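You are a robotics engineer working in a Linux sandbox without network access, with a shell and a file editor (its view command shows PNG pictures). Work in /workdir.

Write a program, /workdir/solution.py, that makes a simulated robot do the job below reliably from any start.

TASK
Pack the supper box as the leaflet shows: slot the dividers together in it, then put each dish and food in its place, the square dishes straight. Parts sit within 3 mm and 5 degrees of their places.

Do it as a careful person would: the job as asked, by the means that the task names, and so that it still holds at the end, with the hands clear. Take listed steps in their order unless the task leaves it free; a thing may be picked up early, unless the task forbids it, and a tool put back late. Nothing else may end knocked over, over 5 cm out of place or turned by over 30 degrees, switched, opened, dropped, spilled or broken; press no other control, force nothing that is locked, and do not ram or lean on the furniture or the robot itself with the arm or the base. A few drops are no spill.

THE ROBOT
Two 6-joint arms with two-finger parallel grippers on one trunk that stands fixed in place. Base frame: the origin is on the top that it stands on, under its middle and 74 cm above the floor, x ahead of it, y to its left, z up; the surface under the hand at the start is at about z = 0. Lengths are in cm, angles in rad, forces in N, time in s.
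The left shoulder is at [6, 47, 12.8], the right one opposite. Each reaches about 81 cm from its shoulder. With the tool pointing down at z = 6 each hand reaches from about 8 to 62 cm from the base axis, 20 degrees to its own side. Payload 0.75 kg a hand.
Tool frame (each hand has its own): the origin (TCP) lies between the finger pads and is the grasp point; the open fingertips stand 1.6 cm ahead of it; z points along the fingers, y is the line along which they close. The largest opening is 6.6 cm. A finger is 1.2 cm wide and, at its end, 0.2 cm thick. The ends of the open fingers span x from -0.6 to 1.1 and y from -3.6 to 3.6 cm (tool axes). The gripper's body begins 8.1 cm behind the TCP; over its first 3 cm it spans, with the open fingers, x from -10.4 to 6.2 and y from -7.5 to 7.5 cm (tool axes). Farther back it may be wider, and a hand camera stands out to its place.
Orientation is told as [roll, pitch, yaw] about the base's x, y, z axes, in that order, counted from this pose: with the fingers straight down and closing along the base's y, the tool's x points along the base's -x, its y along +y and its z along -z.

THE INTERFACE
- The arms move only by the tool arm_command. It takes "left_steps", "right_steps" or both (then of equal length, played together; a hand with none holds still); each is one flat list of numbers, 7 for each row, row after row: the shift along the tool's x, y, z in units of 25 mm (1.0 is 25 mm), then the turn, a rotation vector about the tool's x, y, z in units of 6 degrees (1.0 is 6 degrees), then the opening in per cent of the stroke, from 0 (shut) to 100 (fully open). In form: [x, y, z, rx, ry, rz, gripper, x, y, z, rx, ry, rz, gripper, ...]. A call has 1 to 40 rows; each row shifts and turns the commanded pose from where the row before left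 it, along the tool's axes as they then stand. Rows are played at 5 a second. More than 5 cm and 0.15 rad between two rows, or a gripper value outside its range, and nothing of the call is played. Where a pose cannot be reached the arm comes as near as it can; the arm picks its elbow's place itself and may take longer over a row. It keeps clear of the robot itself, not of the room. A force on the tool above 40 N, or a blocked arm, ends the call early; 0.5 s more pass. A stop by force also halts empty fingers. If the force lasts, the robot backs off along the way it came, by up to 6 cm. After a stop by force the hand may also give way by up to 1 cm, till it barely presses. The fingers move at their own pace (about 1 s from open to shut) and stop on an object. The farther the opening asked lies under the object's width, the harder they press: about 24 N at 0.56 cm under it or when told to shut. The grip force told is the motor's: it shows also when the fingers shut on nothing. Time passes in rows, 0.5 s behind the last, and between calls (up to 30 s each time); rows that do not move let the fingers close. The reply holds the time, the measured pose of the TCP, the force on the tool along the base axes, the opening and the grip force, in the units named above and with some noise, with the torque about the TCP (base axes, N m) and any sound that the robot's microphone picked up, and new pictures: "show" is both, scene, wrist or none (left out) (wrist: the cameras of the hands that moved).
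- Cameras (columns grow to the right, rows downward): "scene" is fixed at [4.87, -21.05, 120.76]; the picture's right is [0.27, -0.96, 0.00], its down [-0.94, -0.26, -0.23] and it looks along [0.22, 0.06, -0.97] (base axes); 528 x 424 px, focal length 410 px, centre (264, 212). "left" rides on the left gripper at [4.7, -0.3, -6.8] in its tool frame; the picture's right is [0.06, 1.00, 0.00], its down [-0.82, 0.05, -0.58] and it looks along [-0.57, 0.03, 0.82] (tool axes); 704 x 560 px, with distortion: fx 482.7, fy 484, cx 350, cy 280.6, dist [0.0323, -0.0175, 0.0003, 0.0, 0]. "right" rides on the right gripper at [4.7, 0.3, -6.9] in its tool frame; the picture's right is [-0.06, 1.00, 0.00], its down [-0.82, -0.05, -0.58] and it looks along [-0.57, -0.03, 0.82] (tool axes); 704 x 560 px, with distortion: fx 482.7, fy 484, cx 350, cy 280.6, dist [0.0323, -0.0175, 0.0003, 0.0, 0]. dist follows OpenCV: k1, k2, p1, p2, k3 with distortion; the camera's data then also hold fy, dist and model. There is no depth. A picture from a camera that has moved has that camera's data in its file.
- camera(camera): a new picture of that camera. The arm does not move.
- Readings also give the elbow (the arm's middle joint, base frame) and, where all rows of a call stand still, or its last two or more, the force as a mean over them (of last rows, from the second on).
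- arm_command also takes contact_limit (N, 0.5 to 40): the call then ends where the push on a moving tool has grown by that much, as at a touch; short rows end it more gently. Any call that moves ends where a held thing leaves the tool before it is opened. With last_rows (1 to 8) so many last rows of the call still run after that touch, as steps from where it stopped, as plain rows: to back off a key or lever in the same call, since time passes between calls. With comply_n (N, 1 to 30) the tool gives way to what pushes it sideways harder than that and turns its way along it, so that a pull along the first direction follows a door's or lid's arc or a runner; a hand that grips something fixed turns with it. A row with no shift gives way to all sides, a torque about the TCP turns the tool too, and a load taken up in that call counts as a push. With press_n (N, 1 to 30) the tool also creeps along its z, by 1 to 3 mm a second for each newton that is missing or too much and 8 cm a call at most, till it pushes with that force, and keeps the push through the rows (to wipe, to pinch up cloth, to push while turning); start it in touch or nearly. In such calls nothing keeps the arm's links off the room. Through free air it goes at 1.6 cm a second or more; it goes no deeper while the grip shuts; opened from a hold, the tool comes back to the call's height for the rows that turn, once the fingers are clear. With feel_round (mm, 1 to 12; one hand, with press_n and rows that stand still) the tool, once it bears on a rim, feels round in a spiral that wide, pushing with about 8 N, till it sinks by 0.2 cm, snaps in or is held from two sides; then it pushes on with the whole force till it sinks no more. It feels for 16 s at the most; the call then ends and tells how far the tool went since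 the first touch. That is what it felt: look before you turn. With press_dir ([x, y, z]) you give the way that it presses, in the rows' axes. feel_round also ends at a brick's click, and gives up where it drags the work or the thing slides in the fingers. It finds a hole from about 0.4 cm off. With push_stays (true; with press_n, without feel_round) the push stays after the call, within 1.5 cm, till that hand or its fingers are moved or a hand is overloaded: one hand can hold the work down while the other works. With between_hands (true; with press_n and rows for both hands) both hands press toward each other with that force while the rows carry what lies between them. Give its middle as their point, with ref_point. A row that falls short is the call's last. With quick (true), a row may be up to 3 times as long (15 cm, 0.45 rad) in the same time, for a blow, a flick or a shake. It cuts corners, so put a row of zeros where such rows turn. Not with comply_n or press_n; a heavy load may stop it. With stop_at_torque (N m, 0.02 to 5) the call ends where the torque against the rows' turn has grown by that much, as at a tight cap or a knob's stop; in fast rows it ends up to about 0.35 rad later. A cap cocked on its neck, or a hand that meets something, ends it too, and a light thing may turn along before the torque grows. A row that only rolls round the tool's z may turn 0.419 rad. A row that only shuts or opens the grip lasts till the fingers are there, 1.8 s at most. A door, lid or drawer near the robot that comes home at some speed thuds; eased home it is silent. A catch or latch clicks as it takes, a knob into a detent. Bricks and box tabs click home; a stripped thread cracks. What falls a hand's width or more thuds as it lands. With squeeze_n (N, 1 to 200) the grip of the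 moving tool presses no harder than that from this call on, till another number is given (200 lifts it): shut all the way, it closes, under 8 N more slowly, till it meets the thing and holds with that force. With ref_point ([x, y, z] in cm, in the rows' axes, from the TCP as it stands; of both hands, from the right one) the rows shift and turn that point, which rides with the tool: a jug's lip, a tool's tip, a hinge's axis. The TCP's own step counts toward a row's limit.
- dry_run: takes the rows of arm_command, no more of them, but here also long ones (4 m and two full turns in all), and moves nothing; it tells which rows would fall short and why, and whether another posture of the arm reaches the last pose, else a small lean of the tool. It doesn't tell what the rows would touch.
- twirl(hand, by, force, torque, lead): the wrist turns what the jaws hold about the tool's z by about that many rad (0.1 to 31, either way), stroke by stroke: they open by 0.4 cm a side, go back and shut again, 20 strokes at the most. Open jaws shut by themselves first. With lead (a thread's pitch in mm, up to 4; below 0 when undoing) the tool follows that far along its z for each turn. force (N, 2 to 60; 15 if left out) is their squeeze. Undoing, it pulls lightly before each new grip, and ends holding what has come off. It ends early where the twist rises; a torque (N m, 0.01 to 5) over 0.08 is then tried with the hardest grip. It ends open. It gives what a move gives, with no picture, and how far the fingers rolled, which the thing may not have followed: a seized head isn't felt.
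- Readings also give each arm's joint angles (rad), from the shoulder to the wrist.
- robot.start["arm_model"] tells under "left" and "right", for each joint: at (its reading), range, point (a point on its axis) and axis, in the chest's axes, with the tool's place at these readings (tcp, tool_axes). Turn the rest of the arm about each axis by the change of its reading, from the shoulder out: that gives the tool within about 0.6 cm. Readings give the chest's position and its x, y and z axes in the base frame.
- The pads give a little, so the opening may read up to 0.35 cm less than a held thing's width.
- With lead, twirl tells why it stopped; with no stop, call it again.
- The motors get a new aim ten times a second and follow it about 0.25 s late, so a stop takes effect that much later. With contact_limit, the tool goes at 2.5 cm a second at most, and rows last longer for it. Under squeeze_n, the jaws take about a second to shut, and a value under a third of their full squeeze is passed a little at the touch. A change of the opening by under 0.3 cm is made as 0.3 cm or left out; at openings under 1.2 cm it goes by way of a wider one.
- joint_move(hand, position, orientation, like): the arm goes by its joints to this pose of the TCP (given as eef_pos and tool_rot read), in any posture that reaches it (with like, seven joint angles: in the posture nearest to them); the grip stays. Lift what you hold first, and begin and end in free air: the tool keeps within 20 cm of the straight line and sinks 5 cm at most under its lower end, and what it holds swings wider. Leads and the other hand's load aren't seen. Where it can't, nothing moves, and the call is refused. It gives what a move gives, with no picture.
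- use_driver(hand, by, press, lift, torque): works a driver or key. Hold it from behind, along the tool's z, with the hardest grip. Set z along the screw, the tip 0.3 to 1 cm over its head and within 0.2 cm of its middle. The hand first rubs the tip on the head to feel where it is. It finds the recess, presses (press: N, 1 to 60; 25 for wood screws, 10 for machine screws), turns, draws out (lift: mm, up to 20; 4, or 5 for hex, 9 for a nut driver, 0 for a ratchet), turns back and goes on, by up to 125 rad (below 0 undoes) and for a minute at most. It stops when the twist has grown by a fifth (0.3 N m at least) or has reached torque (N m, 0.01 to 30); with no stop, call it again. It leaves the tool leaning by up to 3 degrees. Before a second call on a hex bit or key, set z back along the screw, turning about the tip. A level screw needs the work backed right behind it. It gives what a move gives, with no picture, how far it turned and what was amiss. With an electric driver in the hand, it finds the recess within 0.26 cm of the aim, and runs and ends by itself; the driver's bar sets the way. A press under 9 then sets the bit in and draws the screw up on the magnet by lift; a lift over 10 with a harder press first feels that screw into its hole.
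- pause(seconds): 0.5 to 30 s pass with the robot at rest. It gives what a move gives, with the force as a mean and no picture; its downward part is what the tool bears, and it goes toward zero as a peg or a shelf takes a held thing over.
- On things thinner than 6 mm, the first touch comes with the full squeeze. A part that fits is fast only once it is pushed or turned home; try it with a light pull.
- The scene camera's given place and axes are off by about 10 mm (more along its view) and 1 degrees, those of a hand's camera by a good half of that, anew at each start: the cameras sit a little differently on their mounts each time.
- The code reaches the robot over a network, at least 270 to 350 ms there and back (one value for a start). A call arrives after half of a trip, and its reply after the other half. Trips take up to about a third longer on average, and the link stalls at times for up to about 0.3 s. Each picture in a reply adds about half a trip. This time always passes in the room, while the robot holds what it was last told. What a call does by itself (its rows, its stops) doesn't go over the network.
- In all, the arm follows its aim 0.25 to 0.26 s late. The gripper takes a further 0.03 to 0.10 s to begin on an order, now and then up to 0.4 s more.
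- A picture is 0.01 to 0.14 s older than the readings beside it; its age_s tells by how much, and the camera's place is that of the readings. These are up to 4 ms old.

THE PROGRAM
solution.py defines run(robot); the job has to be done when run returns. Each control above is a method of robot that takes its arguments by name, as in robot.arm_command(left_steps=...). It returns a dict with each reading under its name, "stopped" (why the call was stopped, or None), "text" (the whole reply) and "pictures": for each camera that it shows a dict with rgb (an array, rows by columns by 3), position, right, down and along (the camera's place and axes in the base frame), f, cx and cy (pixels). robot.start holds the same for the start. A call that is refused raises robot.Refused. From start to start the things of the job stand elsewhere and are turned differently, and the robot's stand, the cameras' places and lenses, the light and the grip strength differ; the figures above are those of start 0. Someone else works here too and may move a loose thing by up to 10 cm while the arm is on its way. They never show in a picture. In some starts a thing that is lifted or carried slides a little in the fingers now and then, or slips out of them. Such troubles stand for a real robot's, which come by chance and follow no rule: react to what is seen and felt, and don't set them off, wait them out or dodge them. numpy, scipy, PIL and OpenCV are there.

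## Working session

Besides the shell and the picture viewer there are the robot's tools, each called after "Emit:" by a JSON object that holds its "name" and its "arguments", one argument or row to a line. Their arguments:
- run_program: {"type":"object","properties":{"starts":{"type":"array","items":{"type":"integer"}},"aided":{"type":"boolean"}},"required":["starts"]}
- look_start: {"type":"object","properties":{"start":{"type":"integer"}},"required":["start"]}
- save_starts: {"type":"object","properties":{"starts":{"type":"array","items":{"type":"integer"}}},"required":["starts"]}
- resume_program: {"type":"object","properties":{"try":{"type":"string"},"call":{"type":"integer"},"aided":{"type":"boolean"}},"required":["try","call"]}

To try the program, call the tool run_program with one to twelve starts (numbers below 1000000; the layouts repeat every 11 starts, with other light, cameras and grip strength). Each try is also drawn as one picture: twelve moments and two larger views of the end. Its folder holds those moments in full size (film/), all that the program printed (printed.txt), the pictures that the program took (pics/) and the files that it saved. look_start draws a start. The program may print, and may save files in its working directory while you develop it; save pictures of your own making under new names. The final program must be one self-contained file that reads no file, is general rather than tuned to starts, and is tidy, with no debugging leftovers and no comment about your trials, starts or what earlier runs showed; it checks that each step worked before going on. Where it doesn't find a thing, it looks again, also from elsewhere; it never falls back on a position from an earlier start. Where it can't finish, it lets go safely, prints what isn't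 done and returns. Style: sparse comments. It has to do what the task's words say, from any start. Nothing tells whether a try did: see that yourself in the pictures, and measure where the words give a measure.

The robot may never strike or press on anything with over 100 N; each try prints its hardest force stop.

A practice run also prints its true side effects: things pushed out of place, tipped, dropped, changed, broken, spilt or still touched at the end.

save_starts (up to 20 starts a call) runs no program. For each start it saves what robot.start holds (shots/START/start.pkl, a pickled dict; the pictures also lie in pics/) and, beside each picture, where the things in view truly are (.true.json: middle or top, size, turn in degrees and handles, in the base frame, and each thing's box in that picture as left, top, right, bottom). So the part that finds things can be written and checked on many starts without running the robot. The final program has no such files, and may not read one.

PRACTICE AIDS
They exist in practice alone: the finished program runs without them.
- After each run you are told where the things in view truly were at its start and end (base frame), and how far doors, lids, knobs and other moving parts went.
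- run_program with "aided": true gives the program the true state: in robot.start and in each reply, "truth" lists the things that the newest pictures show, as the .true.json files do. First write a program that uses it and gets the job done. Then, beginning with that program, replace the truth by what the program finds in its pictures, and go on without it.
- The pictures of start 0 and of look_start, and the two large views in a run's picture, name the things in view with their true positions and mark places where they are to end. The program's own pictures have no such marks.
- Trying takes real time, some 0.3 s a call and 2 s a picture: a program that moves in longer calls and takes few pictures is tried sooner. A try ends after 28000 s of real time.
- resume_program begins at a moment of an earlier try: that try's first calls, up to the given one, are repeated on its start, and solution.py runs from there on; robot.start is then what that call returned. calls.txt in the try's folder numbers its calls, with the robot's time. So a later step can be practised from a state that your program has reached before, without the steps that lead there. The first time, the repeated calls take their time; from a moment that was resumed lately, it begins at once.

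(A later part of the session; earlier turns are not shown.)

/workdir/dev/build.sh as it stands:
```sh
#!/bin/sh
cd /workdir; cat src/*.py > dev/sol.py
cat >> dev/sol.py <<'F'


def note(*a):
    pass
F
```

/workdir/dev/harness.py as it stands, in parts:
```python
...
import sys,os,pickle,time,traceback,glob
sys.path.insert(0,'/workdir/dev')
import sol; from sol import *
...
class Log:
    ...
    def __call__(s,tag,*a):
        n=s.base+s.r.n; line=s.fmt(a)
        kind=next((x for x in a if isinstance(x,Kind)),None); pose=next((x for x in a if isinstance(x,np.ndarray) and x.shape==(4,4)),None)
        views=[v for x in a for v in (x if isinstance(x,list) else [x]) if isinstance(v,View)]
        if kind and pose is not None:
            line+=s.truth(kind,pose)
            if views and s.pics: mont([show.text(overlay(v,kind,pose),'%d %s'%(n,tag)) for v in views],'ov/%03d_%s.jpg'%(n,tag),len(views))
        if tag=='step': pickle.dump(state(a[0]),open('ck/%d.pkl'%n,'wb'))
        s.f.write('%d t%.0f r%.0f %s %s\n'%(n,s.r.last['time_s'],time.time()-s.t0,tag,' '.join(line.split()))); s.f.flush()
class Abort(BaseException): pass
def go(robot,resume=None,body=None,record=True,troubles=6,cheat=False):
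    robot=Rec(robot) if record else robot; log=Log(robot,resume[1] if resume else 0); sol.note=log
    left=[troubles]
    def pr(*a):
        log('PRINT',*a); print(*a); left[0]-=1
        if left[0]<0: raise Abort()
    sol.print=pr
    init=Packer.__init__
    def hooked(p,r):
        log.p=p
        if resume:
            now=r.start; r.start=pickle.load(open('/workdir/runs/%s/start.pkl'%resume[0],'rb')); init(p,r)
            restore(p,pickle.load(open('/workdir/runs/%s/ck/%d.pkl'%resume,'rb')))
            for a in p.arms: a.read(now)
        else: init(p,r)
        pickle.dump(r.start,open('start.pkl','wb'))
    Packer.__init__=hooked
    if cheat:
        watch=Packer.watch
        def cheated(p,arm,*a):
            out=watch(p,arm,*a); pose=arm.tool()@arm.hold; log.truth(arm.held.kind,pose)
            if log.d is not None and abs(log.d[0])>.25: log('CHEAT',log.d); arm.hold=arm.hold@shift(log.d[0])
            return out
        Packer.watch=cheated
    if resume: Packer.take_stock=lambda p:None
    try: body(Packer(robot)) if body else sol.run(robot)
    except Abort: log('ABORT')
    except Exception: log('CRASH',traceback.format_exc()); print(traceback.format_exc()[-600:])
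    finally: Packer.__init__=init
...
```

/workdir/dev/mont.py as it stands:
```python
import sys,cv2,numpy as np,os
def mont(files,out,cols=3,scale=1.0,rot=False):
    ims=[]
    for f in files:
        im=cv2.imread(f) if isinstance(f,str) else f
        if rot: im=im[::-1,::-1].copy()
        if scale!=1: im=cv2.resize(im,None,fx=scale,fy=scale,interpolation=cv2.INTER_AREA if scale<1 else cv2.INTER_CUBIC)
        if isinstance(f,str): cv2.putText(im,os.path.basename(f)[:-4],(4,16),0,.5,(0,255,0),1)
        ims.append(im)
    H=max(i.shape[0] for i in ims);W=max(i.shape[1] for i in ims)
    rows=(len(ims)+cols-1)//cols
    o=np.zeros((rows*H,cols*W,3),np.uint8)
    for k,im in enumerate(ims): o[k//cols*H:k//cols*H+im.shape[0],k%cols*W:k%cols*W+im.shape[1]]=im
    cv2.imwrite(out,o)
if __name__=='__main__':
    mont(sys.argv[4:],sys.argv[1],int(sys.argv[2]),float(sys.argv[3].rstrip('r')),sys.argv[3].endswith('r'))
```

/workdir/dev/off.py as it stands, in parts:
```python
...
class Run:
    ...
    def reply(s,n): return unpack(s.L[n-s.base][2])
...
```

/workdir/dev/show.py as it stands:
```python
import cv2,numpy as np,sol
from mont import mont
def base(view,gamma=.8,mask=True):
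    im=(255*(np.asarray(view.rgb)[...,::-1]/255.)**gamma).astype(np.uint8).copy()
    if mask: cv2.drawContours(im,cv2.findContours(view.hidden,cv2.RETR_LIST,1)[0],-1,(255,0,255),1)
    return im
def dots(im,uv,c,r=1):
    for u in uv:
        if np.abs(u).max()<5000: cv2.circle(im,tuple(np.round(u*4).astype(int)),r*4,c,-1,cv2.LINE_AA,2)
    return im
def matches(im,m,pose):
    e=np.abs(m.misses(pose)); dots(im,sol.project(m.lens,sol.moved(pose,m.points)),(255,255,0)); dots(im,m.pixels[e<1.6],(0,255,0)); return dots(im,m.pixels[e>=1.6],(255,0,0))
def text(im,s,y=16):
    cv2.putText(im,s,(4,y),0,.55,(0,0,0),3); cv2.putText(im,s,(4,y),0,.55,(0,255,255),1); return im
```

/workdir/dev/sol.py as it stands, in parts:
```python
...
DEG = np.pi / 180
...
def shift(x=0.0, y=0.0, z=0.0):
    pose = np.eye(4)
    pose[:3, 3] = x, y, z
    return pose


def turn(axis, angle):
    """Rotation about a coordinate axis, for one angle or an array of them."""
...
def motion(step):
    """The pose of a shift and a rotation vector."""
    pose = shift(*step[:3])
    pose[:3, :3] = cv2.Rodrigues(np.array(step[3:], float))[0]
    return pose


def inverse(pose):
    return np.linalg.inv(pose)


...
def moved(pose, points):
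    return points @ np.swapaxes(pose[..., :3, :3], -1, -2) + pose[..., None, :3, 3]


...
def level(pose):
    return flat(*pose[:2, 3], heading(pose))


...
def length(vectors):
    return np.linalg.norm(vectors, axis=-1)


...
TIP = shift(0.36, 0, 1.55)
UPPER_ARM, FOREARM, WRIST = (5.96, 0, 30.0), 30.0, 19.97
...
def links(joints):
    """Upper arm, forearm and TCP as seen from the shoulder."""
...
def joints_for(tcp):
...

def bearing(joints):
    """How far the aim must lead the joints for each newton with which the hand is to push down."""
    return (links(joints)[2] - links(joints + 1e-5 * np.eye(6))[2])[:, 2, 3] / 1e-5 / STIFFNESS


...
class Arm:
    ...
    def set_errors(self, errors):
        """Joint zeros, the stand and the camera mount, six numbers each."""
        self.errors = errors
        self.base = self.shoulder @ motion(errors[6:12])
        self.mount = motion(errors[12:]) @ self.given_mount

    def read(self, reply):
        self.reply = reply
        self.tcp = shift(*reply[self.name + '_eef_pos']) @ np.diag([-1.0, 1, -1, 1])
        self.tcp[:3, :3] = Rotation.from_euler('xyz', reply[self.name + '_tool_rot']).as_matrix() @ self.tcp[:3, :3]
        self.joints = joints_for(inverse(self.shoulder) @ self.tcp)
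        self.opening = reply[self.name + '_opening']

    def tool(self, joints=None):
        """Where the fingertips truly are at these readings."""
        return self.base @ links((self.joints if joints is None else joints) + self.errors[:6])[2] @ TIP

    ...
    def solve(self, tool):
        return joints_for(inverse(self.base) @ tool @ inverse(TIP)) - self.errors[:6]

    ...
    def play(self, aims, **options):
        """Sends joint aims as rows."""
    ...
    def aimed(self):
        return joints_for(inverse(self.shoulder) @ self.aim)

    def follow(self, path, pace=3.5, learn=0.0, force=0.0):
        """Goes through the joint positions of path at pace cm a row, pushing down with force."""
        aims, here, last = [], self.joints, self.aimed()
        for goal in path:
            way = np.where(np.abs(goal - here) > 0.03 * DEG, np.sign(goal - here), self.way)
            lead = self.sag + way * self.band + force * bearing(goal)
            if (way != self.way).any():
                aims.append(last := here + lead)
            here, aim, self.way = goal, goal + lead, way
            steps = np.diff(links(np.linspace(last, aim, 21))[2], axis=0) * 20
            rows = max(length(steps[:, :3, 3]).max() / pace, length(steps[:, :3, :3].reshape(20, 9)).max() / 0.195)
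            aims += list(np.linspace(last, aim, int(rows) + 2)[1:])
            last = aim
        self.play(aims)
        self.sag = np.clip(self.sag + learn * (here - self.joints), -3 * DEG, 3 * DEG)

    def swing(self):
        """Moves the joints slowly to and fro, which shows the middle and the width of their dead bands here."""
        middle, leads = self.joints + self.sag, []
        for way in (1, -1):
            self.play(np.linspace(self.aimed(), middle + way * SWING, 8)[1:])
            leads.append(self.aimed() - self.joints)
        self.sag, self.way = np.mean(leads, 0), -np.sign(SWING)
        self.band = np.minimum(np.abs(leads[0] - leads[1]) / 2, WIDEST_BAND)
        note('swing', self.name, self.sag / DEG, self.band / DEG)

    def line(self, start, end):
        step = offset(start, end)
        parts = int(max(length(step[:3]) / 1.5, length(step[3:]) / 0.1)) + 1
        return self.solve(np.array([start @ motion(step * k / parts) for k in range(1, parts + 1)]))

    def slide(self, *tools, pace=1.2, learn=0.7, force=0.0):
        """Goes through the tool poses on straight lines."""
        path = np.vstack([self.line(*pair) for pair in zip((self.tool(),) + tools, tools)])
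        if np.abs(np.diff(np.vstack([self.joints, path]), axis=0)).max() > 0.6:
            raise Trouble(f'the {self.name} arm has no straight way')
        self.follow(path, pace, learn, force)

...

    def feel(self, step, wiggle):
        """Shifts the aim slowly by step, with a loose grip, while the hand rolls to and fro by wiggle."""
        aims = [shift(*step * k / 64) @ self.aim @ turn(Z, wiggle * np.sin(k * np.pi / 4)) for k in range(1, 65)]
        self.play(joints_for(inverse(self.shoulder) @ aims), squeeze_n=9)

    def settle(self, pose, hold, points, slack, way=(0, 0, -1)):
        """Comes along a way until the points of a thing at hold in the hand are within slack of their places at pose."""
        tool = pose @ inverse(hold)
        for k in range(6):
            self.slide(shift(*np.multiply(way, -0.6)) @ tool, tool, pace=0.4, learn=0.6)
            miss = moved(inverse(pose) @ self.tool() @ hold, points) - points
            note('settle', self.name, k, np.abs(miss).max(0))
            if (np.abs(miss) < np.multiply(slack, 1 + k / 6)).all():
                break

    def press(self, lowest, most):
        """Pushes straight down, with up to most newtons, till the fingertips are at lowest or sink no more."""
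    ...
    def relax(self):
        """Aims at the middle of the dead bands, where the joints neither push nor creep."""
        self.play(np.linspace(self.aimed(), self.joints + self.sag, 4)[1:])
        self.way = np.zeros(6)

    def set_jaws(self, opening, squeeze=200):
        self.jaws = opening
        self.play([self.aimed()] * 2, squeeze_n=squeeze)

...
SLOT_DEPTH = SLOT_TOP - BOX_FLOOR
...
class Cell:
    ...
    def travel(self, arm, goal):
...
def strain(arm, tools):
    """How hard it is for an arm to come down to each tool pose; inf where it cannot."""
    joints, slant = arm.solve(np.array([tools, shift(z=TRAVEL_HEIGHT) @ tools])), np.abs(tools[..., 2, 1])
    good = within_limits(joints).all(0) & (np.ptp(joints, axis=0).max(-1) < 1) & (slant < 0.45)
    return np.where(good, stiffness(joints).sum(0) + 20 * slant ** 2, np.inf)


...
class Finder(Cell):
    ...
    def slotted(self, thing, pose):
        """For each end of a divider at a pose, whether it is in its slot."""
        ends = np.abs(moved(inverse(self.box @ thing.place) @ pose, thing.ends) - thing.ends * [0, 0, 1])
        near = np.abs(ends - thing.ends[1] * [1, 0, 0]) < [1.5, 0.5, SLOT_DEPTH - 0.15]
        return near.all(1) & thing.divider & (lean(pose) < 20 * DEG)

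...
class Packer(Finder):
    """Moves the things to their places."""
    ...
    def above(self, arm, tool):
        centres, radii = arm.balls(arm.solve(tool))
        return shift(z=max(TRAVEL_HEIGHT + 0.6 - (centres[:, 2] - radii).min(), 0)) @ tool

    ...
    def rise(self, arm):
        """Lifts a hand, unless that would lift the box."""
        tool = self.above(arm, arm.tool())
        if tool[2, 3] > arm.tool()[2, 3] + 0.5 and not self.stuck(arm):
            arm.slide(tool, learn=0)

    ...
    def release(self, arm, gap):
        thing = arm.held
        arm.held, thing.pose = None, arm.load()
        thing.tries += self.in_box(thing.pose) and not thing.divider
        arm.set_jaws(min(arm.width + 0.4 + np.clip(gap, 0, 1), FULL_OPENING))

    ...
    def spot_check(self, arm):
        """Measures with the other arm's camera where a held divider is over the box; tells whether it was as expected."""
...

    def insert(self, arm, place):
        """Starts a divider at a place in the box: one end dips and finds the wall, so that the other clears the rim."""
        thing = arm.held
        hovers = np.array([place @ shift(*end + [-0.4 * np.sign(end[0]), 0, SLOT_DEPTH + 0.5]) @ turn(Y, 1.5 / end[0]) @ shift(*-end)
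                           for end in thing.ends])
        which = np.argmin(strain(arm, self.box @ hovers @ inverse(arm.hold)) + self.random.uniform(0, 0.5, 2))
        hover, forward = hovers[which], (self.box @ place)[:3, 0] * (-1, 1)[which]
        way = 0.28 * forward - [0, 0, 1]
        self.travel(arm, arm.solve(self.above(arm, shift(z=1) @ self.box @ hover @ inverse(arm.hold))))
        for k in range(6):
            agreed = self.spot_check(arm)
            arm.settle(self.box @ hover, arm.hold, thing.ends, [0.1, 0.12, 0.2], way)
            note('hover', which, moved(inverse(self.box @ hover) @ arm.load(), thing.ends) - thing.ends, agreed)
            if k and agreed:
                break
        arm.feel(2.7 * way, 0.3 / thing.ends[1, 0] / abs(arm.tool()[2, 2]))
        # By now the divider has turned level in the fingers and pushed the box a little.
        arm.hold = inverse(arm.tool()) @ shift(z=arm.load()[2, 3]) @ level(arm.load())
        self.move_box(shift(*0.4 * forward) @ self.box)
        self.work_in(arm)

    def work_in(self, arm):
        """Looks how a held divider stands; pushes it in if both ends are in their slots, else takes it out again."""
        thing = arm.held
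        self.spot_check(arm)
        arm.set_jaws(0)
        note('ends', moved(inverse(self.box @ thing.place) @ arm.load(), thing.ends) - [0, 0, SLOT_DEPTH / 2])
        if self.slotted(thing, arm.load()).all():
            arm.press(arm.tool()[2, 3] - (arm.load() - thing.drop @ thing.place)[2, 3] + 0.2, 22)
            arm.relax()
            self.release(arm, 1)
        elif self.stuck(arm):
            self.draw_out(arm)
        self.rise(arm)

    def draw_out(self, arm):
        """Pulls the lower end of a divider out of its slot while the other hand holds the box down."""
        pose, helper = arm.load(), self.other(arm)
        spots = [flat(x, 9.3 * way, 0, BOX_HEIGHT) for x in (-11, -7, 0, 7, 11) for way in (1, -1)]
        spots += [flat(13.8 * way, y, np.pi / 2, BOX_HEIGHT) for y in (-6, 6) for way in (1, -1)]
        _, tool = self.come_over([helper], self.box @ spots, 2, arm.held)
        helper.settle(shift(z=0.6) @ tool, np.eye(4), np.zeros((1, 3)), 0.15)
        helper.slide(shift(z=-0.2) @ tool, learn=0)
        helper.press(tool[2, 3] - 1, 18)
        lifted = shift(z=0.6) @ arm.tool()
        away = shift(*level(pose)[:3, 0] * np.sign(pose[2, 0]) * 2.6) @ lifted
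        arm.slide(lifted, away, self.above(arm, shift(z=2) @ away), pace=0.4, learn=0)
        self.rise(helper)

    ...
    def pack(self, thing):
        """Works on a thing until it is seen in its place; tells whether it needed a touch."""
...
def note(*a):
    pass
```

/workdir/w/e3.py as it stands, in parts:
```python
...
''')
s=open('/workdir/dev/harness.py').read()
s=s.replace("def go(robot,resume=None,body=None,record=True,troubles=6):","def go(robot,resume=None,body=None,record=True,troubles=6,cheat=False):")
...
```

```bash
cd /workdir; cat > w/e25.py <<'F'
import sys; sys.path.insert(0,'/workdir/dev'); from ed import *
cut('20','    def follow(','    def swing(','''    def follow(self, path, pace=3.5, learn=0.0):
        """Goes through the joint positions of path at pace cm a row."""
        aims, here = [self.aimed()], self.joints
        for goal in path:
            way = np.where(np.abs(goal - here) > 0.03 * DEG, np.sign(goal - here), self.way)
            lead = self.sag + way * self.band
            if (way != self.way).any():
                aims += paced(aims[-1], here + lead, 3.5)
            aims += paced(aims[-1], goal + lead, pace)
            here, self.way = goal, way
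        self.play(aims[1:])
        self.sag = np.clip(self.sag + learn * (here - self.joints), -3 * DEG, 3 * DEG)

''')
sub('20','def bearing(joints):','''def paced(start, end, pace):
    """Joint positions on the way to end, one for each row of at most pace cm."""
    steps = np.diff(links(np.linspace(start, end, 21))[2], axis=0) * 20
    rows = max(length(steps[:, :3, 3]).max() / pace, length(steps[:, :3, :3].reshape(20, 9)).max() / 0.195)
    return list(np.linspace(start, end, int(rows) + 2)[1:])


def bearing(joints):''')
sub('20','pace=1.2, learn=0.7, force=0.0)','pace=1.2, learn=0.7)')
sub('20','self.follow(path, pace, learn, force)','self.follow(path, pace, learn)')
cut('20','    def feel(','    def settle(','''    def feel(self, goal, along):
        """Takes the fingertips to goal step by step, with a loose grip, while the wrist rocks them across a level line."""
        across, parts = np.cross([0, 0, 1], along), np.arange(1, 13) / 12
        for k in range(int(length(goal - self.tool()[:3, 3]) / 0.3) + 5):
            lack = goal - self.tool()[:3, 3]
            note('feel', k, lack @ along, lack @ across, lack[2], self.reply[self.name + '_ft_force'])
            if k > 1 and length(lack) < 0.13:
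                break
            step = lack - (lack @ across) * across
            step *= 0.3 / max(length(step), 0.3)
            sways = 0.8 * (lack @ across) * np.minimum(3 * parts, 1) + (0.22 + 0.04 * k) * (-1) ** k * np.sin(2 * np.pi * parts)
            wrist, height = moved(self.aim, np.array([[0, 0, -WRIST]]))[0], -(WRIST + TIP[2, 3]) * self.aim[2, 2]
            aims = [shift(*wrist + step * part) @ motion(np.r_[0, 0, 0, along * sway / height]) @ shift(*-wrist) @ self.aim
                    for part, sway in zip(parts, sways)]
            self.play(joints_for(inverse(self.shoulder) @ aims), squeeze_n=9)

''')
sub('20','''        self.play(np.linspace(self.aimed(), self.joints + self.sag, 4)[1:])
        self.way''','''        self.play(paced(self.aimed(), self.joints + self.sag, 0.5))
        self.way''')
cut('80','    def insert(','    def draw_out(','''    def insert(self, arm, place):
        """Starts a divider at a place in the box: one end dips and finds the wall, so that the other clears the rim."""
        thing = arm.held
        hovers = np.array([place @ shift(*end + [-0.3 * np.sign(end[0]), 0, SLOT_DEPTH + 0.55]) @ turn(Y, 1.5 / end[0]) @ shift(*-end)
                           for end in thing.ends])
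        which = np.argmin(strain(arm, self.box @ hovers @ inverse(arm.hold)) + self.random.uniform(0, 0.5, 2))
        hover, forward = hovers[which], (self.box @ place)[:3, 0] * (-1, 1)[which]
        self.travel(arm, arm.solve(self.above(arm, shift(z=1) @ self.box @ hover @ inverse(arm.hold))))
        for k in range(6):
            agreed = self.spot_check(arm)
            if k and agreed:
                break
            arm.settle(self.box @ hover, arm.hold, thing.ends, [0.1, 0.12, 0.2])
            note('hover', which, moved(inverse(self.box @ hover) @ arm.load(), thing.ends) - thing.ends, agreed)
        load = self.box @ hover @ shift(*thing.ends[which])
        start = arm.tool()[:3, 3] + (load - arm.load() @ shift(*thing.ends[which]))[:3, 3]
        arm.feel(start + 0.05 * forward - [0, 0, 0.75], forward)
        arm.feel(start + 0.55 * forward - [0, 0, 1.05], forward)
        self.work_in(arm)

    def work_in(self, arm):
        """Gets the second end of a held divider into its slot and pushes both in, else takes the first one out again."""
        thing = arm.held
        for k in range(7):
            self.spot_check(arm)
            inside = self.slotted(thing, arm.load())
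            note('ends', moved(inverse(self.box @ thing.place) @ arm.load(), thing.ends) - [0, 0, SLOT_DEPTH / 2])
            if inside.sum() != 1 or k == 6:
                break
            place = self.box @ thing.place
            ends = moved(inverse(place) @ arm.load(), thing.ends) - [0, 0, SLOT_DEPTH / 2]
            lead, trail = ends[inside][0], ends[~inside][0]
            forward, gap = place[:3, 0] * np.sign(lead[0]), thing.ends[1, 0] + 0.1 - abs(lead[0])
            goal = arm.tool()[:3, 3] + (gap + 0.2) * forward - trail[1] / 2 * place[:3, 1]
            if gap > 0.17 or abs(trail[1]) > 0.4:
                arm.feel(goal + [0, 0, max(0.5 - trail[2], 0) / 2], forward)
            if gap <= 0.17:
                arm.feel(goal - [0, 0, (trail[2] + 0.6) / 2], forward)
                arm.hold = inverse(arm.tool()) @ shift(z=arm.load()[2, 3]) @ level(arm.load())
        arm.set_jaws(0)
        if inside.all():
            arm.press(arm.tool()[2, 3] - (arm.load() - thing.drop @ thing.place)[2, 3] + 0.2, 22)
            arm.relax()
            self.release(arm, 1)
        elif inside.any():
            self.draw_out(arm)
        self.rise(arm)

''')
F
python3 w/e25.py; sh dev/build.sh
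cat >> dev/harness.py <<'F'
def stocked(batch):
    """replaces take_stock by what an earlier batch found on the same start"""
    def take_stock(p):
        d='/workdir/runs/%s_%s'%(batch,os.path.basename(os.getcwd()).split('_')[1])
        S=pickle.load(open(d+'/ck/%d.pkl'%min(int(os.path.basename(f)[:-4]) for f in glob.glob(d+'/ck/*.pkl')),'rb'))
        for a,s in zip(p.arms,S['arms']): a.set_errors(s['errors']); a.gain=s['gain']
        for t,s in zip(p.things,S['things']): vars(t).update(s)
        vars(p).update(S['rest']); sol.note('calibrated',p.box)
    Packer.take_stock=take_stock
F
cat > solution.py <<'F'
import sys; sys.path.insert(0,'/workdir/dev'); import harness
def body(p):
    p.take_stock()
    for t in p.things[:1]: p.pack(t)
def run(robot):
    harness.stocked('039'); harness.go(robot,body=body,troubles=1,calls=130)
F
python3 - <<'F'
s=open('/workdir/dev/harness.py').read()
s=s.replace("def go(robot,resume=None,body=None,record=True,troubles=6,cheat=False):","def go(robot,resume=None,body=None,record=True,troubles=6,cheat=False,calls=1600):")
s=s.replace("; sol.note=log\n","; sol.note=log; log.calls=calls\n")
s=s.replace("        s.f.write('%d t%.0f r%.0f %s %s\\n'%(n,s.r.last['time_s'],time.time()-s.t0,tag,' '.join(line.split()))); s.f.flush()","        s.f.write('%d t%.0f r%.0f %s %s\\n'%(n,s.r.last['time_s'],time.time()-s.t0,tag,' '.join(line.split()))); s.f.flush()\n        if s.r.n>s.calls and tag=='step': raise Abort()")
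open('/workdir/dev/harness.py','w').write(s)
F
grep -n "calls" dev/harness.py | cut -c1-120; python3 -c "
import sys; sys.path.insert(0,'/workdir/dev'); import sol"; grep -n "os.getcwd\|cwd" runs/039_start55/printed.txt | head -2; ls runs/039_start55
```

```text
54:        if s.r.n>s.calls and tag=='step': raise Abort()
56:def go(robot,resume=None,body=None,record=True,troubles=6,cheat=False,calls=1600):
57:    robot=Rec(robot) if record else robot; log=Log(robot,resume[1] if resume else 0); sol.note=log; log.calls=calls
calls.txt
ck
film
film.png
log.txt
ov
pics
printed.txt
rec.pkl
solution.py
start.pkl
```

```bash
cd /workdir; python3 - <<'F'
s=open('/workdir/dev/harness.py').read()
s=s.replace("""        d='/workdir/runs/%s_%s'%(batch,os.path.basename(os.getcwd()).split('_')[1])
""","""        mine=p.arms[0].robot.start['pictures']['scene']['rgb'].astype(float)
        d=min(glob.glob('/workdir/runs/%s_*'%batch),key=lambda d:np.abs(pickle.load(open(d+'/start.pkl','rb'))['pictures']['scene']['rgb']-mine).mean())
""")
open('/workdir/dev/harness.py','w').write(s)
F
```

```text
(no output)
```

Emit:
{"name": "run_program", "arguments": {
  "starts": [55,56,58,61,62,65],
  "aided": true
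}}

```text
start 55: the program ran to its end; ended at 302 s after 126 calls; force stops 0; side effects: sb long is still touched; picture: runs/040_start55/film.png
truly, at the start (base frame, cm): lacquer supper box middle [37.7, -15.2, 2.2], turned -67.0 degrees; long divider middle [43.3, 18.2, 2.4], turned -99.0 degrees; short divider middle [34.5, 19.6, 2.4], turned -99.0 degrees; short divider middle [38.9, 18.9, 2.4], turned -99.0 degrees; little blue bowl middle [11.2, 3.5, 1.3], turned -157.0 degrees; square white dish middle [3.3, 16.6, 0.9], turned 41.0 degrees; square green dish middle [17.5, 17.6, 0.9], turned -172.0 degrees; simmered radish round middle [49.9, -35.9, 1.6], turned -104.0 degrees; grilled salmon piece middle [47.9, -42.1, 1.2], turned 10.0 degrees; rolled omelette slice middle [29.3, -63.6, 1.2], turned 1.0 degrees; moulded rice cake middle [20.5, -58.0, 1.9], turned 84.0 degrees; lidded soy pot middle [35.1, -45.0, 3.7], turned 158.0 degrees; pink bean sweet middle [42.5, -61.2, 1.6], turned -164.0 degrees; divider rack middle [38.9, 18.9, 0.8], turned -99.0 degrees; food board middle [32.4, -46.0, 0.6], turned -90.0 degrees; leaflet middle [65.6, -13.1, 13.3], turned -90.0 degrees
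truly, at the end (base frame, cm): lacquer supper box middle [36.3, -12.4, 2.2], turned -67.0 degrees; long divider middle [35.9, -11.3, 9.7], turned -67.0 degrees; short divider middle [34.4, 19.6, 2.4], turned -99.0 degrees; short divider middle [38.8, 19.0, 2.4], turned -99.0 degrees; little blue bowl middle [11.2, 3.5, 1.3], turned -157.0 degrees; square white dish middle [3.3, 16.6, 0.9], turned 41.0 degrees; square green dish middle [17.5, 17.6, 0.9], turned -172.0 degrees; simmered radish round middle [49.9, -35.9, 1.6], turned -104.0 degrees; grilled salmon piece middle [47.9, -42.1, 1.2], turned 10.0 degrees; rolled omelette slice middle [29.3, -63.6, 1.2], turned 1.0 degrees; moulded rice cake middle [20.5, -58.0, 1.9], turned 84.0 degrees; lidded soy pot middle [35.1, -45.0, 3.7], turned 158.0 degrees; pink bean sweet middle [42.5, -61.2, 1.6], turned -164.0 degrees; leaflet middle [65.6, -13.1, 13.3], turned -90.0 degrees; food board middle [32.4, -46.0, 0.6], turned -90.0 degrees; divider rack middle [38.8, 19.0, 0.8], turned -99.0 degrees
Packing the long divider: the box was not found again.
Packing the long divider: the box was not where it had been.

start 56: the program ran to its end; ended at 349 s after 141 calls; force stops 0; side effects: none; picture: runs/040_start56/film.png
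truly, at the start (base frame, cm): lacquer supper box middle [41.9, 1.3, 2.2], turned 91.0 degrees; long divider middle [49.5, 31.8, 2.4], turned -110.0 degrees; short divider middle [41.0, 34.9, 2.4], turned -110.0 degrees; short divider middle [45.3, 33.3, 2.4], turned -110.0 degrees; little blue bowl middle [24.4, 20.2, 1.3], turned 7.0 degrees; square white dish middle [11.6, 18.5, 0.9], turned 17.0 degrees; square green dish middle [19.0, 37.7, 0.9], turned -124.0 degrees; simmered radish round middle [41.7, -46.1, 1.6], turned 33.0 degrees; grilled salmon piece middle [26.3, -26.1, 1.2], turned 135.0 degrees; rolled omelette slice middle [49.4, -29.5, 1.2], turned -7.0 degrees; moulded rice cake middle [25.2, -42.6, 1.9], turned -141.0 degrees; lidded soy pot middle [33.3, -21.4, 3.7], turned 54.0 degrees; pink bean sweet middle [24.8, -34.1, 1.6], turned 8.0 degrees; divider rack middle [45.3, 33.3, 0.8], turned -110.0 degrees; food board middle [37.4, -31.0, 0.6], turned -90.0 degrees; leaflet middle [67.0, 5.3, 13.3], turned -91.0 degrees
truly, at the end (base frame, cm): lacquer supper box middle [42.0, 2.7, 2.2], turned 91.0 degrees; long divider middle [41.9, 2.7, 4.9], turned -89.0 degrees; short divider middle [41.0, 34.9, 2.4], turned -110.0 degrees; short divider middle [45.3, 33.3, 2.4], turned -110.0 degrees; little blue bowl middle [24.4, 20.2, 1.3], turned 7.0 degrees; square white dish middle [11.6, 18.5, 0.9], turned 17.0 degrees; square green dish middle [19.0, 37.7, 0.9], turned -124.0 degrees; simmered radish round middle [41.7, -46.1, 1.6], turned 33.0 degrees; grilled salmon piece middle [26.3, -26.1, 1.2], turned 135.0 degrees; rolled omelette slice middle [49.4, -29.5, 1.2], turned -7.0 degrees; moulded rice cake middle [25.2, -42.6, 1.9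], turned -141.0 degrees; lidded soy pot middle [33.3, -21.4, 3.7], turned 54.0 degrees; pink bean sweet middle [24.8, -34.1, 1.6], turned 8.0 degrees; leaflet middle [67.0, 5.3, 13.3], turned -91.0 degrees; divider rack middle [45.3, 33.3, 0.8], turned -110.0 degrees; food board middle [37.4, -31.0, 0.6], turned -90.0 degrees

start 58: the program ran to its end; ended at 508 s after 203 calls; force stops 0; side effects: sb long is still touched; picture: runs/040_start58/film.png
truly, at the start (base frame, cm): lacquer supper box middle [26.9, -14.2, 2.2], turned 161.0 degrees; long divider middle [52.1, 16.0, 2.4], turned -96.0 degrees; short divider middle [43.2, 17.0, 2.4], turned -96.0 degrees; short divider middle [47.6, 16.5, 2.4], turned -96.0 degrees; little blue bowl middle [50.7, -5.7, 1.3], turned -124.0 degrees; square white dish middle [14.9, 10.7, 0.9], turned 180.0 degrees; square green dish middle [21.4, 32.7, 0.9], turned -134.0 degrees; simmered radish round middle [58.8, -54.8, 1.7], turned -72.0 degrees; grilled salmon piece middle [36.2, -46.2, 2.4], turned -37.0 degrees; rolled omelette slice middle [47.4, -63.1, 1.2], turned 33.0 degrees; moulded rice cake middle [24.6, -35.6, 1.9], turned 7.0 degrees; lidded soy pot middle [52.6, -33.9, 1.9], turned -73.0 degrees; pink bean sweet middle [48.5, -50.8, 2.8], turned 169.0 degrees; pickled plums jar middle [73.9, 44.0, 4.3], turned -78.0 degrees; food board middle [43.5, -49.1, 0.6], turned -71.0 degrees; rice seasoning jar middle [72.7, 35.0, 4.8], turned -96.0 degrees
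truly, at the end (base frame, cm): lacquer supper box middle [25.5, -14.1, 2.2], turned 166.0 degrees; long divider middle [28.1, -14.8, 10.1], turned -15.0 degrees; short divider middle [43.2, 17.0, 2.4], turned -96.0 degrees; short divider middle [47.6, 16.5, 2.4], turned -96.0 degrees; little blue bowl middle [50.7, -5.7, 1.3], turned -124.0 degrees; square white dish middle [14.9, 10.7, 0.9], turned 180.0 degrees; square green dish middle [21.4, 32.7, 0.9], turned -134.0 degrees; simmered radish round middle [58.8, -54.8, 1.7], turned -72.0 degrees; grilled salmon piece middle [36.2, -46.2, 2.4], turned -37.0 degrees; rolled omelette slice middle [47.4, -63.1, 1.2], turned 33.0 degrees; moulded rice cake middle [24.6, -35.6, 1.9], turned 7.0 degrees; lidded soy pot middle [52.6, -33.9, 1.9], turned -73.0 degrees; pink bean sweet middle [48.5, -50.8, 2.8], turned 169.0 degrees; food board middle [43.5, -49.1, 0.6], turned -71.0 degrees; divider rack middle [47.6, 16.5, 0.8], turned -96.0 degrees; leaflet middle [69.0, -4.5, 13.3], turned -95.0 degrees

start 61: the program ran to its end; ended at 352 s after 133 calls; force stops 0; side effects: none; picture: runs/040_start61/film.png
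truly, at the start (base frame, cm): lacquer supper box middle [35.4, -6.4, 2.2], turned -82.0 degrees; long divider middle [52.1, 21.4, 2.4], turned -80.0 degrees; short divider middle [43.3, 19.9, 2.4], turned -80.0 degrees; short divider middle [47.7, 20.6, 2.4], turned -80.0 degrees; little blue bowl middle [44.4, 36.0, 1.3], turned 21.0 degrees; square white dish middle [19.6, 14.8, 0.9], turned -82.0 degrees; square green dish middle [19.6, 33.4, 0.9], turned 29.0 degrees; simmered radish round middle [40.1, -56.7, 1.6], turned 143.0 degrees; grilled salmon piece middle [55.6, -14.4, 1.2], turned -62.0 degrees; rolled omelette slice middle [42.9, -30.6, 2.4], turned 16.0 degrees; moulded rice cake middle [21.5, -28.3, 1.9], turned 13.0 degrees; lidded soy pot middle [24.8, -51.3, 2.5], turned 36.0 degrees; pink bean sweet middle [50.0, -28.9, 1.6], turned 44.0 degrees; divider rack middle [47.7, 20.6, 0.8], turned -80.0 degrees; food board middle [37.4, -41.0, 0.6], turned -90.0 degrees; leaflet middle [70.2, -14.3, 13.3], turned -89.0 degrees
truly, at the end (base frame, cm): lacquer supper box middle [35.1, -5.2, 2.2], turned -82.0 degrees; long divider middle [35.1, -5.2, 2.4], turned -82.0 degrees; short divider middle [43.5, 19.9, 2.4], turned -80.0 degrees; short divider middle [47.9, 20.7, 2.4], turned -80.0 degrees; little blue bowl middle [44.4, 36.0, 1.3], turned 21.0 degrees; square white dish middle [19.6, 14.8, 0.9], turned -82.0 degrees; square green dish middle [19.6, 33.4, 0.9], turned 29.0 degrees; simmered radish round middle [40.1, -56.7, 1.6], turned 143.0 degrees; grilled salmon piece middle [55.6, -14.4, 1.2], turned -62.0 degrees; rolled omelette slice middle [42.9, -30.6, 2.4], turned 16.0 degrees; moulded rice cake middle [21.5, -28.3, 1.9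], turned 13.0 degrees; pink bean sweet middle [50.0, -28.9, 1.6], turned 44.0 degrees; food board middle [37.4, -41.0, 0.6], turned -90.0 degrees; leaflet middle [70.2, -14.3, 13.3], turned -89.0 degrees; divider rack middle [47.9, 20.7, 0.8], turned -80.0 degrees

start 62: the program ran to its end; ended at 364 s after 134 calls; force stops 0; side effects: sb long is still touched; picture: runs/040_start62/film.png
truly, at the start (base frame, cm): lacquer supper box middle [27.9, -10.2, 2.2], turned 74.0 degrees; long divider middle [50.3, 25.3, 2.4], turned -87.0 degrees; short divider middle [41.3, 24.8, 2.4], turned -87.0 degrees; short divider middle [45.8, 25.0, 2.4], turned -87.0 degrees; little blue bowl middle [50.1, -12.8, 1.3], turned -24.0 degrees; square white dish middle [67.9, 17.5, 0.9], turned 19.0 degrees; square green dish middle [14.1, 22.5, 0.9], turned 81.0 degrees; simmered radish round middle [26.1, -32.9, 1.6], turned -70.0 degrees; grilled salmon piece middle [54.5, -28.5, 1.2], turned 172.0 degrees; rolled omelette slice middle [33.8, -52.1, 2.4], turned 4.0 degrees; moulded rice cake middle [25.0, -51.9, 1.9], turned 127.0 degrees; lidded soy pot middle [51.4, -45.7, 2.5], turned -42.0 degrees; pink bean sweet middle [49.1, -36.5, 1.6], turned 12.0 degrees; food board middle [37.4, -41.0, 0.6], turned -90.0 degrees; divider rack middle [45.8, 25.0, 0.8], turned -87.0 degrees; leaflet middle [68.1, -11.1, 13.3], turned -89.0 degrees
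truly, at the end (base frame, cm): lacquer supper box middle [28.1, -8.9, 2.2], turned 75.0 degrees; long divider middle [28.2, -8.9, 10.4], turned -106.0 degrees; short divider middle [41.5, 24.8, 2.4], turned -87.0 degrees; short divider middle [46.0, 25.0, 2.4], turned -87.0 degrees; little blue bowl middle [50.1, -12.8, 1.3], turned -24.0 degrees; square white dish middle [67.9, 17.5, 0.9], turned 19.0 degrees; square green dish middle [14.1, 22.5, 0.9], turned 81.0 degrees; simmered radish round middle [26.1, -32.9, 1.6], turned -70.0 degrees; grilled salmon piece middle [54.5, -28.5, 1.2], turned 172.0 degrees; rolled omelette slice middle [33.8, -52.1, 2.4], turned 4.0 degrees; moulded rice cake middle [25.0, -51.9, 1.9], turned 127.0 degrees; lidded soy pot middle [51.4, -45.7, 2.5], turned -42.0 degrees; pink bean sweet middle [49.1, -36.5, 1.6], turned 12.0 degrees; food board middle [37.4, -41.0, 0.6], turned -90.0 degrees; leaflet middle [68.1, -11.1, 13.3], turned -89.0 degrees; divider rack middle [46.0, 25.0, 0.8], turned -87.0 degrees

start 65: the program ran to its end; ended at 353 s after 138 calls; force stops 0; side effects: sb long is still touched; picture: runs/040_start65/film.png
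truly, at the start (base frame, cm): lacquer supper box middle [31.5, -14.6, 2.2], turned -32.0 degrees; long divider middle [43.3, 16.6, 2.4], turned -105.0 degrees; short divider middle [34.6, 18.9, 2.4], turned -105.0 degrees; short divider middle [38.9, 17.8, 2.4], turned -105.0 degrees; little blue bowl middle [20.8, 6.9, 1.3], turned 92.0 degrees; square white dish middle [14.1, 25.8, 0.9], turned 133.0 degrees; square green dish middle [61.6, 13.2, 0.9], turned 110.0 degrees; simmered radish round middle [53.8, -39.3, 1.6], turned 3.0 degrees; grilled salmon piece middle [53.1, -19.1, 1.2], turned 175.0 degrees; rolled omelette slice middle [24.3, -34.1, 1.2], turned 177.0 degrees; moulded rice cake middle [29.8, -49.8, 3.1], turned -72.0 degrees; lidded soy pot middle [37.6, -45.6, 3.7], turned -126.0 degrees; pink bean sweet middle [23.8, -41.0, 1.6], turned -24.0 degrees; food board middle [38.0, -47.0, 0.6], turned -90.0 degrees; divider rack middle [38.9, 17.8, 0.8], turned -105.0 degrees; leaflet middle [67.9, -17.6, 13.3], turned -87.0 degrees
truly, at the end (base frame, cm): lacquer supper box middle [29.8, -17.3, 2.2], turned -11.0 degrees; long divider middle [19.6, 6.9, 24.8], turned -117.0 degrees; short divider middle [34.6, 18.9, 2.4], turned -105.0 degrees; short divider middle [39.0, 17.7, 2.4], turned -105.0 degrees; little blue bowl middle [20.8, 6.9, 1.3], turned 92.0 degrees; square white dish middle [14.1, 25.8, 0.9], turned 133.0 degrees; square green dish middle [61.6, 13.2, 0.9], turned 110.0 degrees; simmered radish round middle [53.8, -39.3, 1.6], turned 3.0 degrees; grilled salmon piece middle [53.1, -19.1, 1.2], turned 175.0 degrees; rolled omelette slice middle [24.3, -34.1, 1.2], turned 177.0 degrees; moulded rice cake middle [29.8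, -49.8, 3.1], turned -72.0 degrees; lidded soy pot middle [37.6, -45.6, 3.7], turned -126.0 degrees; pink bean sweet middle [23.8, -41.0, 1.6], turned -24.0 degrees; divider rack middle [39.0, 17.7, 0.8], turned -105.0 degrees
Packing the long divider: the long divider was not where it had been.
```

```bash
cd /workdir; for s in 56 62; do echo "== $s"; grep -E " (feel|ends|PRINT|hover) " runs/040_start$s/log.txt | head -75 | awk '{$2="";$3="";print}' | cut -c1-110; done
```

```text
== 56
24   hover 0 [[-0.06 0.04 0.06] [-0.06 -0.09 0.06]] False
29   feel 0 0.07 0.18 -0.83 -1.30 2.60 -0.20
30   feel 1 0.13 0.25 -0.60 2.00 -3.10 -0.90
31   feel 2 0.03 -0.26 -0.24 1.10 -1.30 0.70
32   feel 3 0.09 0.13 -0.24 0.50 -0.30 0.20
33   feel 4 -0.16 -0.07 0.03 -1.10 1.00 0.20
34   feel 5 0.00 0.15 -0.07 -2.00 1.60 -0.70
35   feel 6 0.07 -0.05 -0.13 1.50 -1.10 0.30
36   feel 0 0.62 0.15 -0.33 1.10 0.40 0.10
37   feel 1 0.39 -0.10 0.19 2.60 -3.10 1.50
38   feel 2 0.34 -0.38 0.53 4.70 -7.30 0.00
39   feel 3 0.21 -0.16 0.59 1.80 -4.50 -2.30
40   feel 4 0.14 -0.26 0.50 2.00 -5.20 -1.50
41   feel 5 0.01 0.04 0.38 1.90 -3.10 -0.60
42   feel 6 -0.13 -0.04 0.07 3.40 -5.00 -1.50
48   ends [[ 13.44 -0.2 -0.12] [-13.24 -0.3 2.41]]
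59   hover 0 [[ 0.05 -0.03 0.18] [ 0.05 -0.02 0.1 ]] False
64   feel 0 0.12 0.01 -0.99 -0.20 -0.50 -0.70
65   feel 1 0.17 0.11 -0.87 1.70 -1.90 0.00
66   feel 2 0.17 -0.12 -0.66 1.70 -2.30 0.50
67   feel 3 0.00 0.12 -0.36 -0.10 -1.10 -0.40
68   feel 4 0.02 -0.15 -0.25 0.70 -1.90 0.20
69   feel 5 0.09 0.19 -0.11 1.20 -1.90 1.10
70   feel 6 -0.10 -0.24 0.08 -1.60 1.70 0.40
71   feel 7 -0.11 0.18 -0.03 -4.40 2.60 -0.50
72   feel 0 0.46 -0.09 -0.37 -1.70 1.20 0.00
73   feel 1 0.60 0.13 -0.16 3.10 -3.10 1.10
74   feel 2 0.28 -0.30 0.34 0.30 -1.20 -0.10
75   feel 3 0.28 -0.03 0.57 2.70 -4.40 -0.80
76   feel 4 0.20 -0.33 0.59 1.80 -4.30 -1.30
77   feel 5 0.12 0.14 0.47 4.00 -4.20 -1.50
83   ends [[ 13.46 -0.15 -0.11] [-13.28 0.27 1.61]]
95   hover 0 [[-0.03 -0.01 -0.07] [-0.03 -0.04 -0.12]] False
100   feel 0 0.13 0.11 -0.80 0.60 -0.60 -1.30
101   feel 1 0.17 0.17 -0.81 1.20 -1.40 -1.00
102   feel 2 0.06 -0.24 -0.38 3.40 -3.20 -0.70
103   feel 3 0.05 0.15 -0.30 2.40 -1.80 0.00
104   feel 4 -0.01 -0.16 -0.12 2.00 -1.40 -0.30
105   feel 5 0.12 0.16 -0.08 0.70 -0.70 -0.40
106   feel 6 -0.09 -0.13 0.14 2.10 -2.70 0.00
107   feel 0 0.25 0.26 -0.04 0.50 -0.40 -1.00
108   feel 1 0.20 -0.20 0.05 3.50 -2.80 0.10
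109   feel 2 0.19 -0.24 0.07 3.50 -4.40 0.60
110   feel 3 0.20 -0.18 0.28 2.00 -4.90 -0.90
111   feel 4 0.11 -0.25 0.21 1.00 -2.50 -2.10
112   feel 5 -0.13 0.03 0.13 0.80 -3.70 -2.10
118   ends [[ 13.46 -0.09 -0.15] [-13.22 0.38 2.3 ]]
118   feel 0 0.24 -0.19 -1.45 0.20 -0.30 -0.60
119   feel 1 0.30 0.02 -1.49 2.00 -1.90 -0.10
120   feel 2 0.21 -0.07 -1.27 2.20 -3.20 -0.70
121   feel 3 0.23 0.04 -1.15 0.30 -0.30 0.10
122   feel 4 0.27 -0.24 -0.97 -0.20 -1.20 -0.30
123   feel 5 0.29 0.01 -0.76 -0.40 -2.80 0.20
124   feel 6 0.27 -0.12 -0.70 0.60 -2.20 1.10
125   feel 7 0.32 -0.03 -0.22 0.70 -3.10 -0.60
126   feel 8 0.08 -0.10 -0.12 -1.20 -2.50 6.10
132   ends [[ 13.46 -0.11 -0.37] [-13.34 0.03 -0.22]]
== 62
25   hover 0 [[ 0.03 0.07 -0. ] [ 0.03 0.05 -0.01]] False
30   feel 0 0.25 0.21 -0.94 -0.60 0.50 -0.80
31   feel 1 0.18 0.05 -0.52 1.60 -3.80 0.20
32   feel 2 0.09 -0.12 -0.47 0.80 -0.40 -0.90
33   feel 3 0.03 0.27 -0.19 -0.50 -0.30 -1.00
34   feel 4 -0.06 -0.14 -0.15 -1.40 1.60 -0.80
35   feel 5 -0.04 0.28 -0.09 0.60 -1.10 -0.60
36   feel 6 -0.07 -0.22 -0.06 0.30 2.00 -0.80
37   feel 7 0.09 0.25 -0.12 0.50 -1.10 0.40
38   feel 0 0.58 -0.35 -0.29 -0.40 0.90 0.00
39   feel 1 0.38 0.13 0.12 -0.50 1.00 -0.70
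40   feel 2 0.40 -0.42 0.32 1.30 -4.60 -0.40
41   feel 3 0.38 -0.07 0.44 1.10 -5.30 -1.70
42   feel 4 0.17 -0.33 0.55 0.80 -6.30 -1.10
43   feel 5 -0.02 -0.06 0.50 1.10 -3.10 -2.60
44   feel 6 -0.16 0.15 0.20 1.40 -3.60 -1.10
50   ends [[ 13.5 -0.34 0.11] [-13.22 -0.3 2.23]]
62   hover 0 [[ 0.04 -0.08 -0.13] [ 0.04 -0.01 -0.15]] False
71   hover 0 [[ 0.08 -0. 0.2 ] [ 0.08 -0.01 0.25]] False
76   feel 0 0.34 0.15 -1.21 -0.50 1.20 -0.60
77   feel 1 0.20 0.02 -0.78 1.00 -2.50 -1.30
78   feel 2 0.29 -0.09 -0.75 1.90 -2.70 -0.10
79   feel 3 0.11 0.10 -0.50 1.30 -2.30 -0.70
80   feel 4 0.03 -0.11 -0.28 1.10 -2.80 0.40
81   feel 5 0.02 0.26 -0.27 0.50 -1.70 -0.90
82   feel 6 -0.03 -0.15 -0.02 0.30 -0.40 0.70
83   feel 7 -0.05 0.16 -0.03 -0.20 0.00 0.40
84   feel 8 -0.10 -0.39 0.07 -0.10 0.70 0.50
85   feel 0 0.49 0.27 -0.45 -2.00 3.40 -0.90
86   feel 1 0.48 0.19 -0.36 0.20 -1.10 -0.10
87   feel 2 0.27 -0.27 0.05 0.70 -1.50 -1.00
88   feel 3 0.31 -0.26 0.38 0.00 -6.30 -0.60
89   feel 4 0.20 -0.45 0.46 1.20 -5.40 -1.60
90   feel 5 0.15 0.10 0.39 -0.10 -5.70 -1.70
91   feel 6 -0.03 -0.21 0.26 -0.30 -3.80 -1.10
97   ends [[ 13.43 -0.3 0.25] [-13.29 0.07 2.27]]
109   hover 0 [[-0.05 0.02 0.08] [-0.05 0.01 0.14]] False
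114   feel 0 0.02 0.15 -1.05 0.20 0.90 -0.80
115   feel 1 0.03 0.04 -0.93 -1.90 2.90 -1.20
116   feel 2 0.13 -0.06 -0.92 1.00 -1.10 1.40
117   feel 3 0.12 0.14 -0.76 0.00 1.10 0.20
118   feel 4 0.09 -0.13 -0.48 -1.10 1.70 0.90
119   feel 5 0.20 -0.07 -0.10 -2.40 1.30 0.60
120   feel 6 0.01 -0.11 0.01 -0.50 1.10 1.00
120   feel 0 0.51 -0.11 -0.29 -0.50 1.10 1.00
121   feel 1 0.34 0.16 0.06 1.20 -3.40 0.10
122   feel 2 0.29 -0.54 0.39 1.10 -4.60 -0.80
123   feel 3 0.28 -0.03 0.48 1.50 -5.40 -0.50
124   feel 4 0.11 -0.23 0.46 1.40 -6.60 -1.10
125   feel 5 -0.07 0.01 0.46 0.20 -3.20 -2.70
132   ends [[ 13.38 -0.05 0.11] [-13.34 0.03 2.21]]
```

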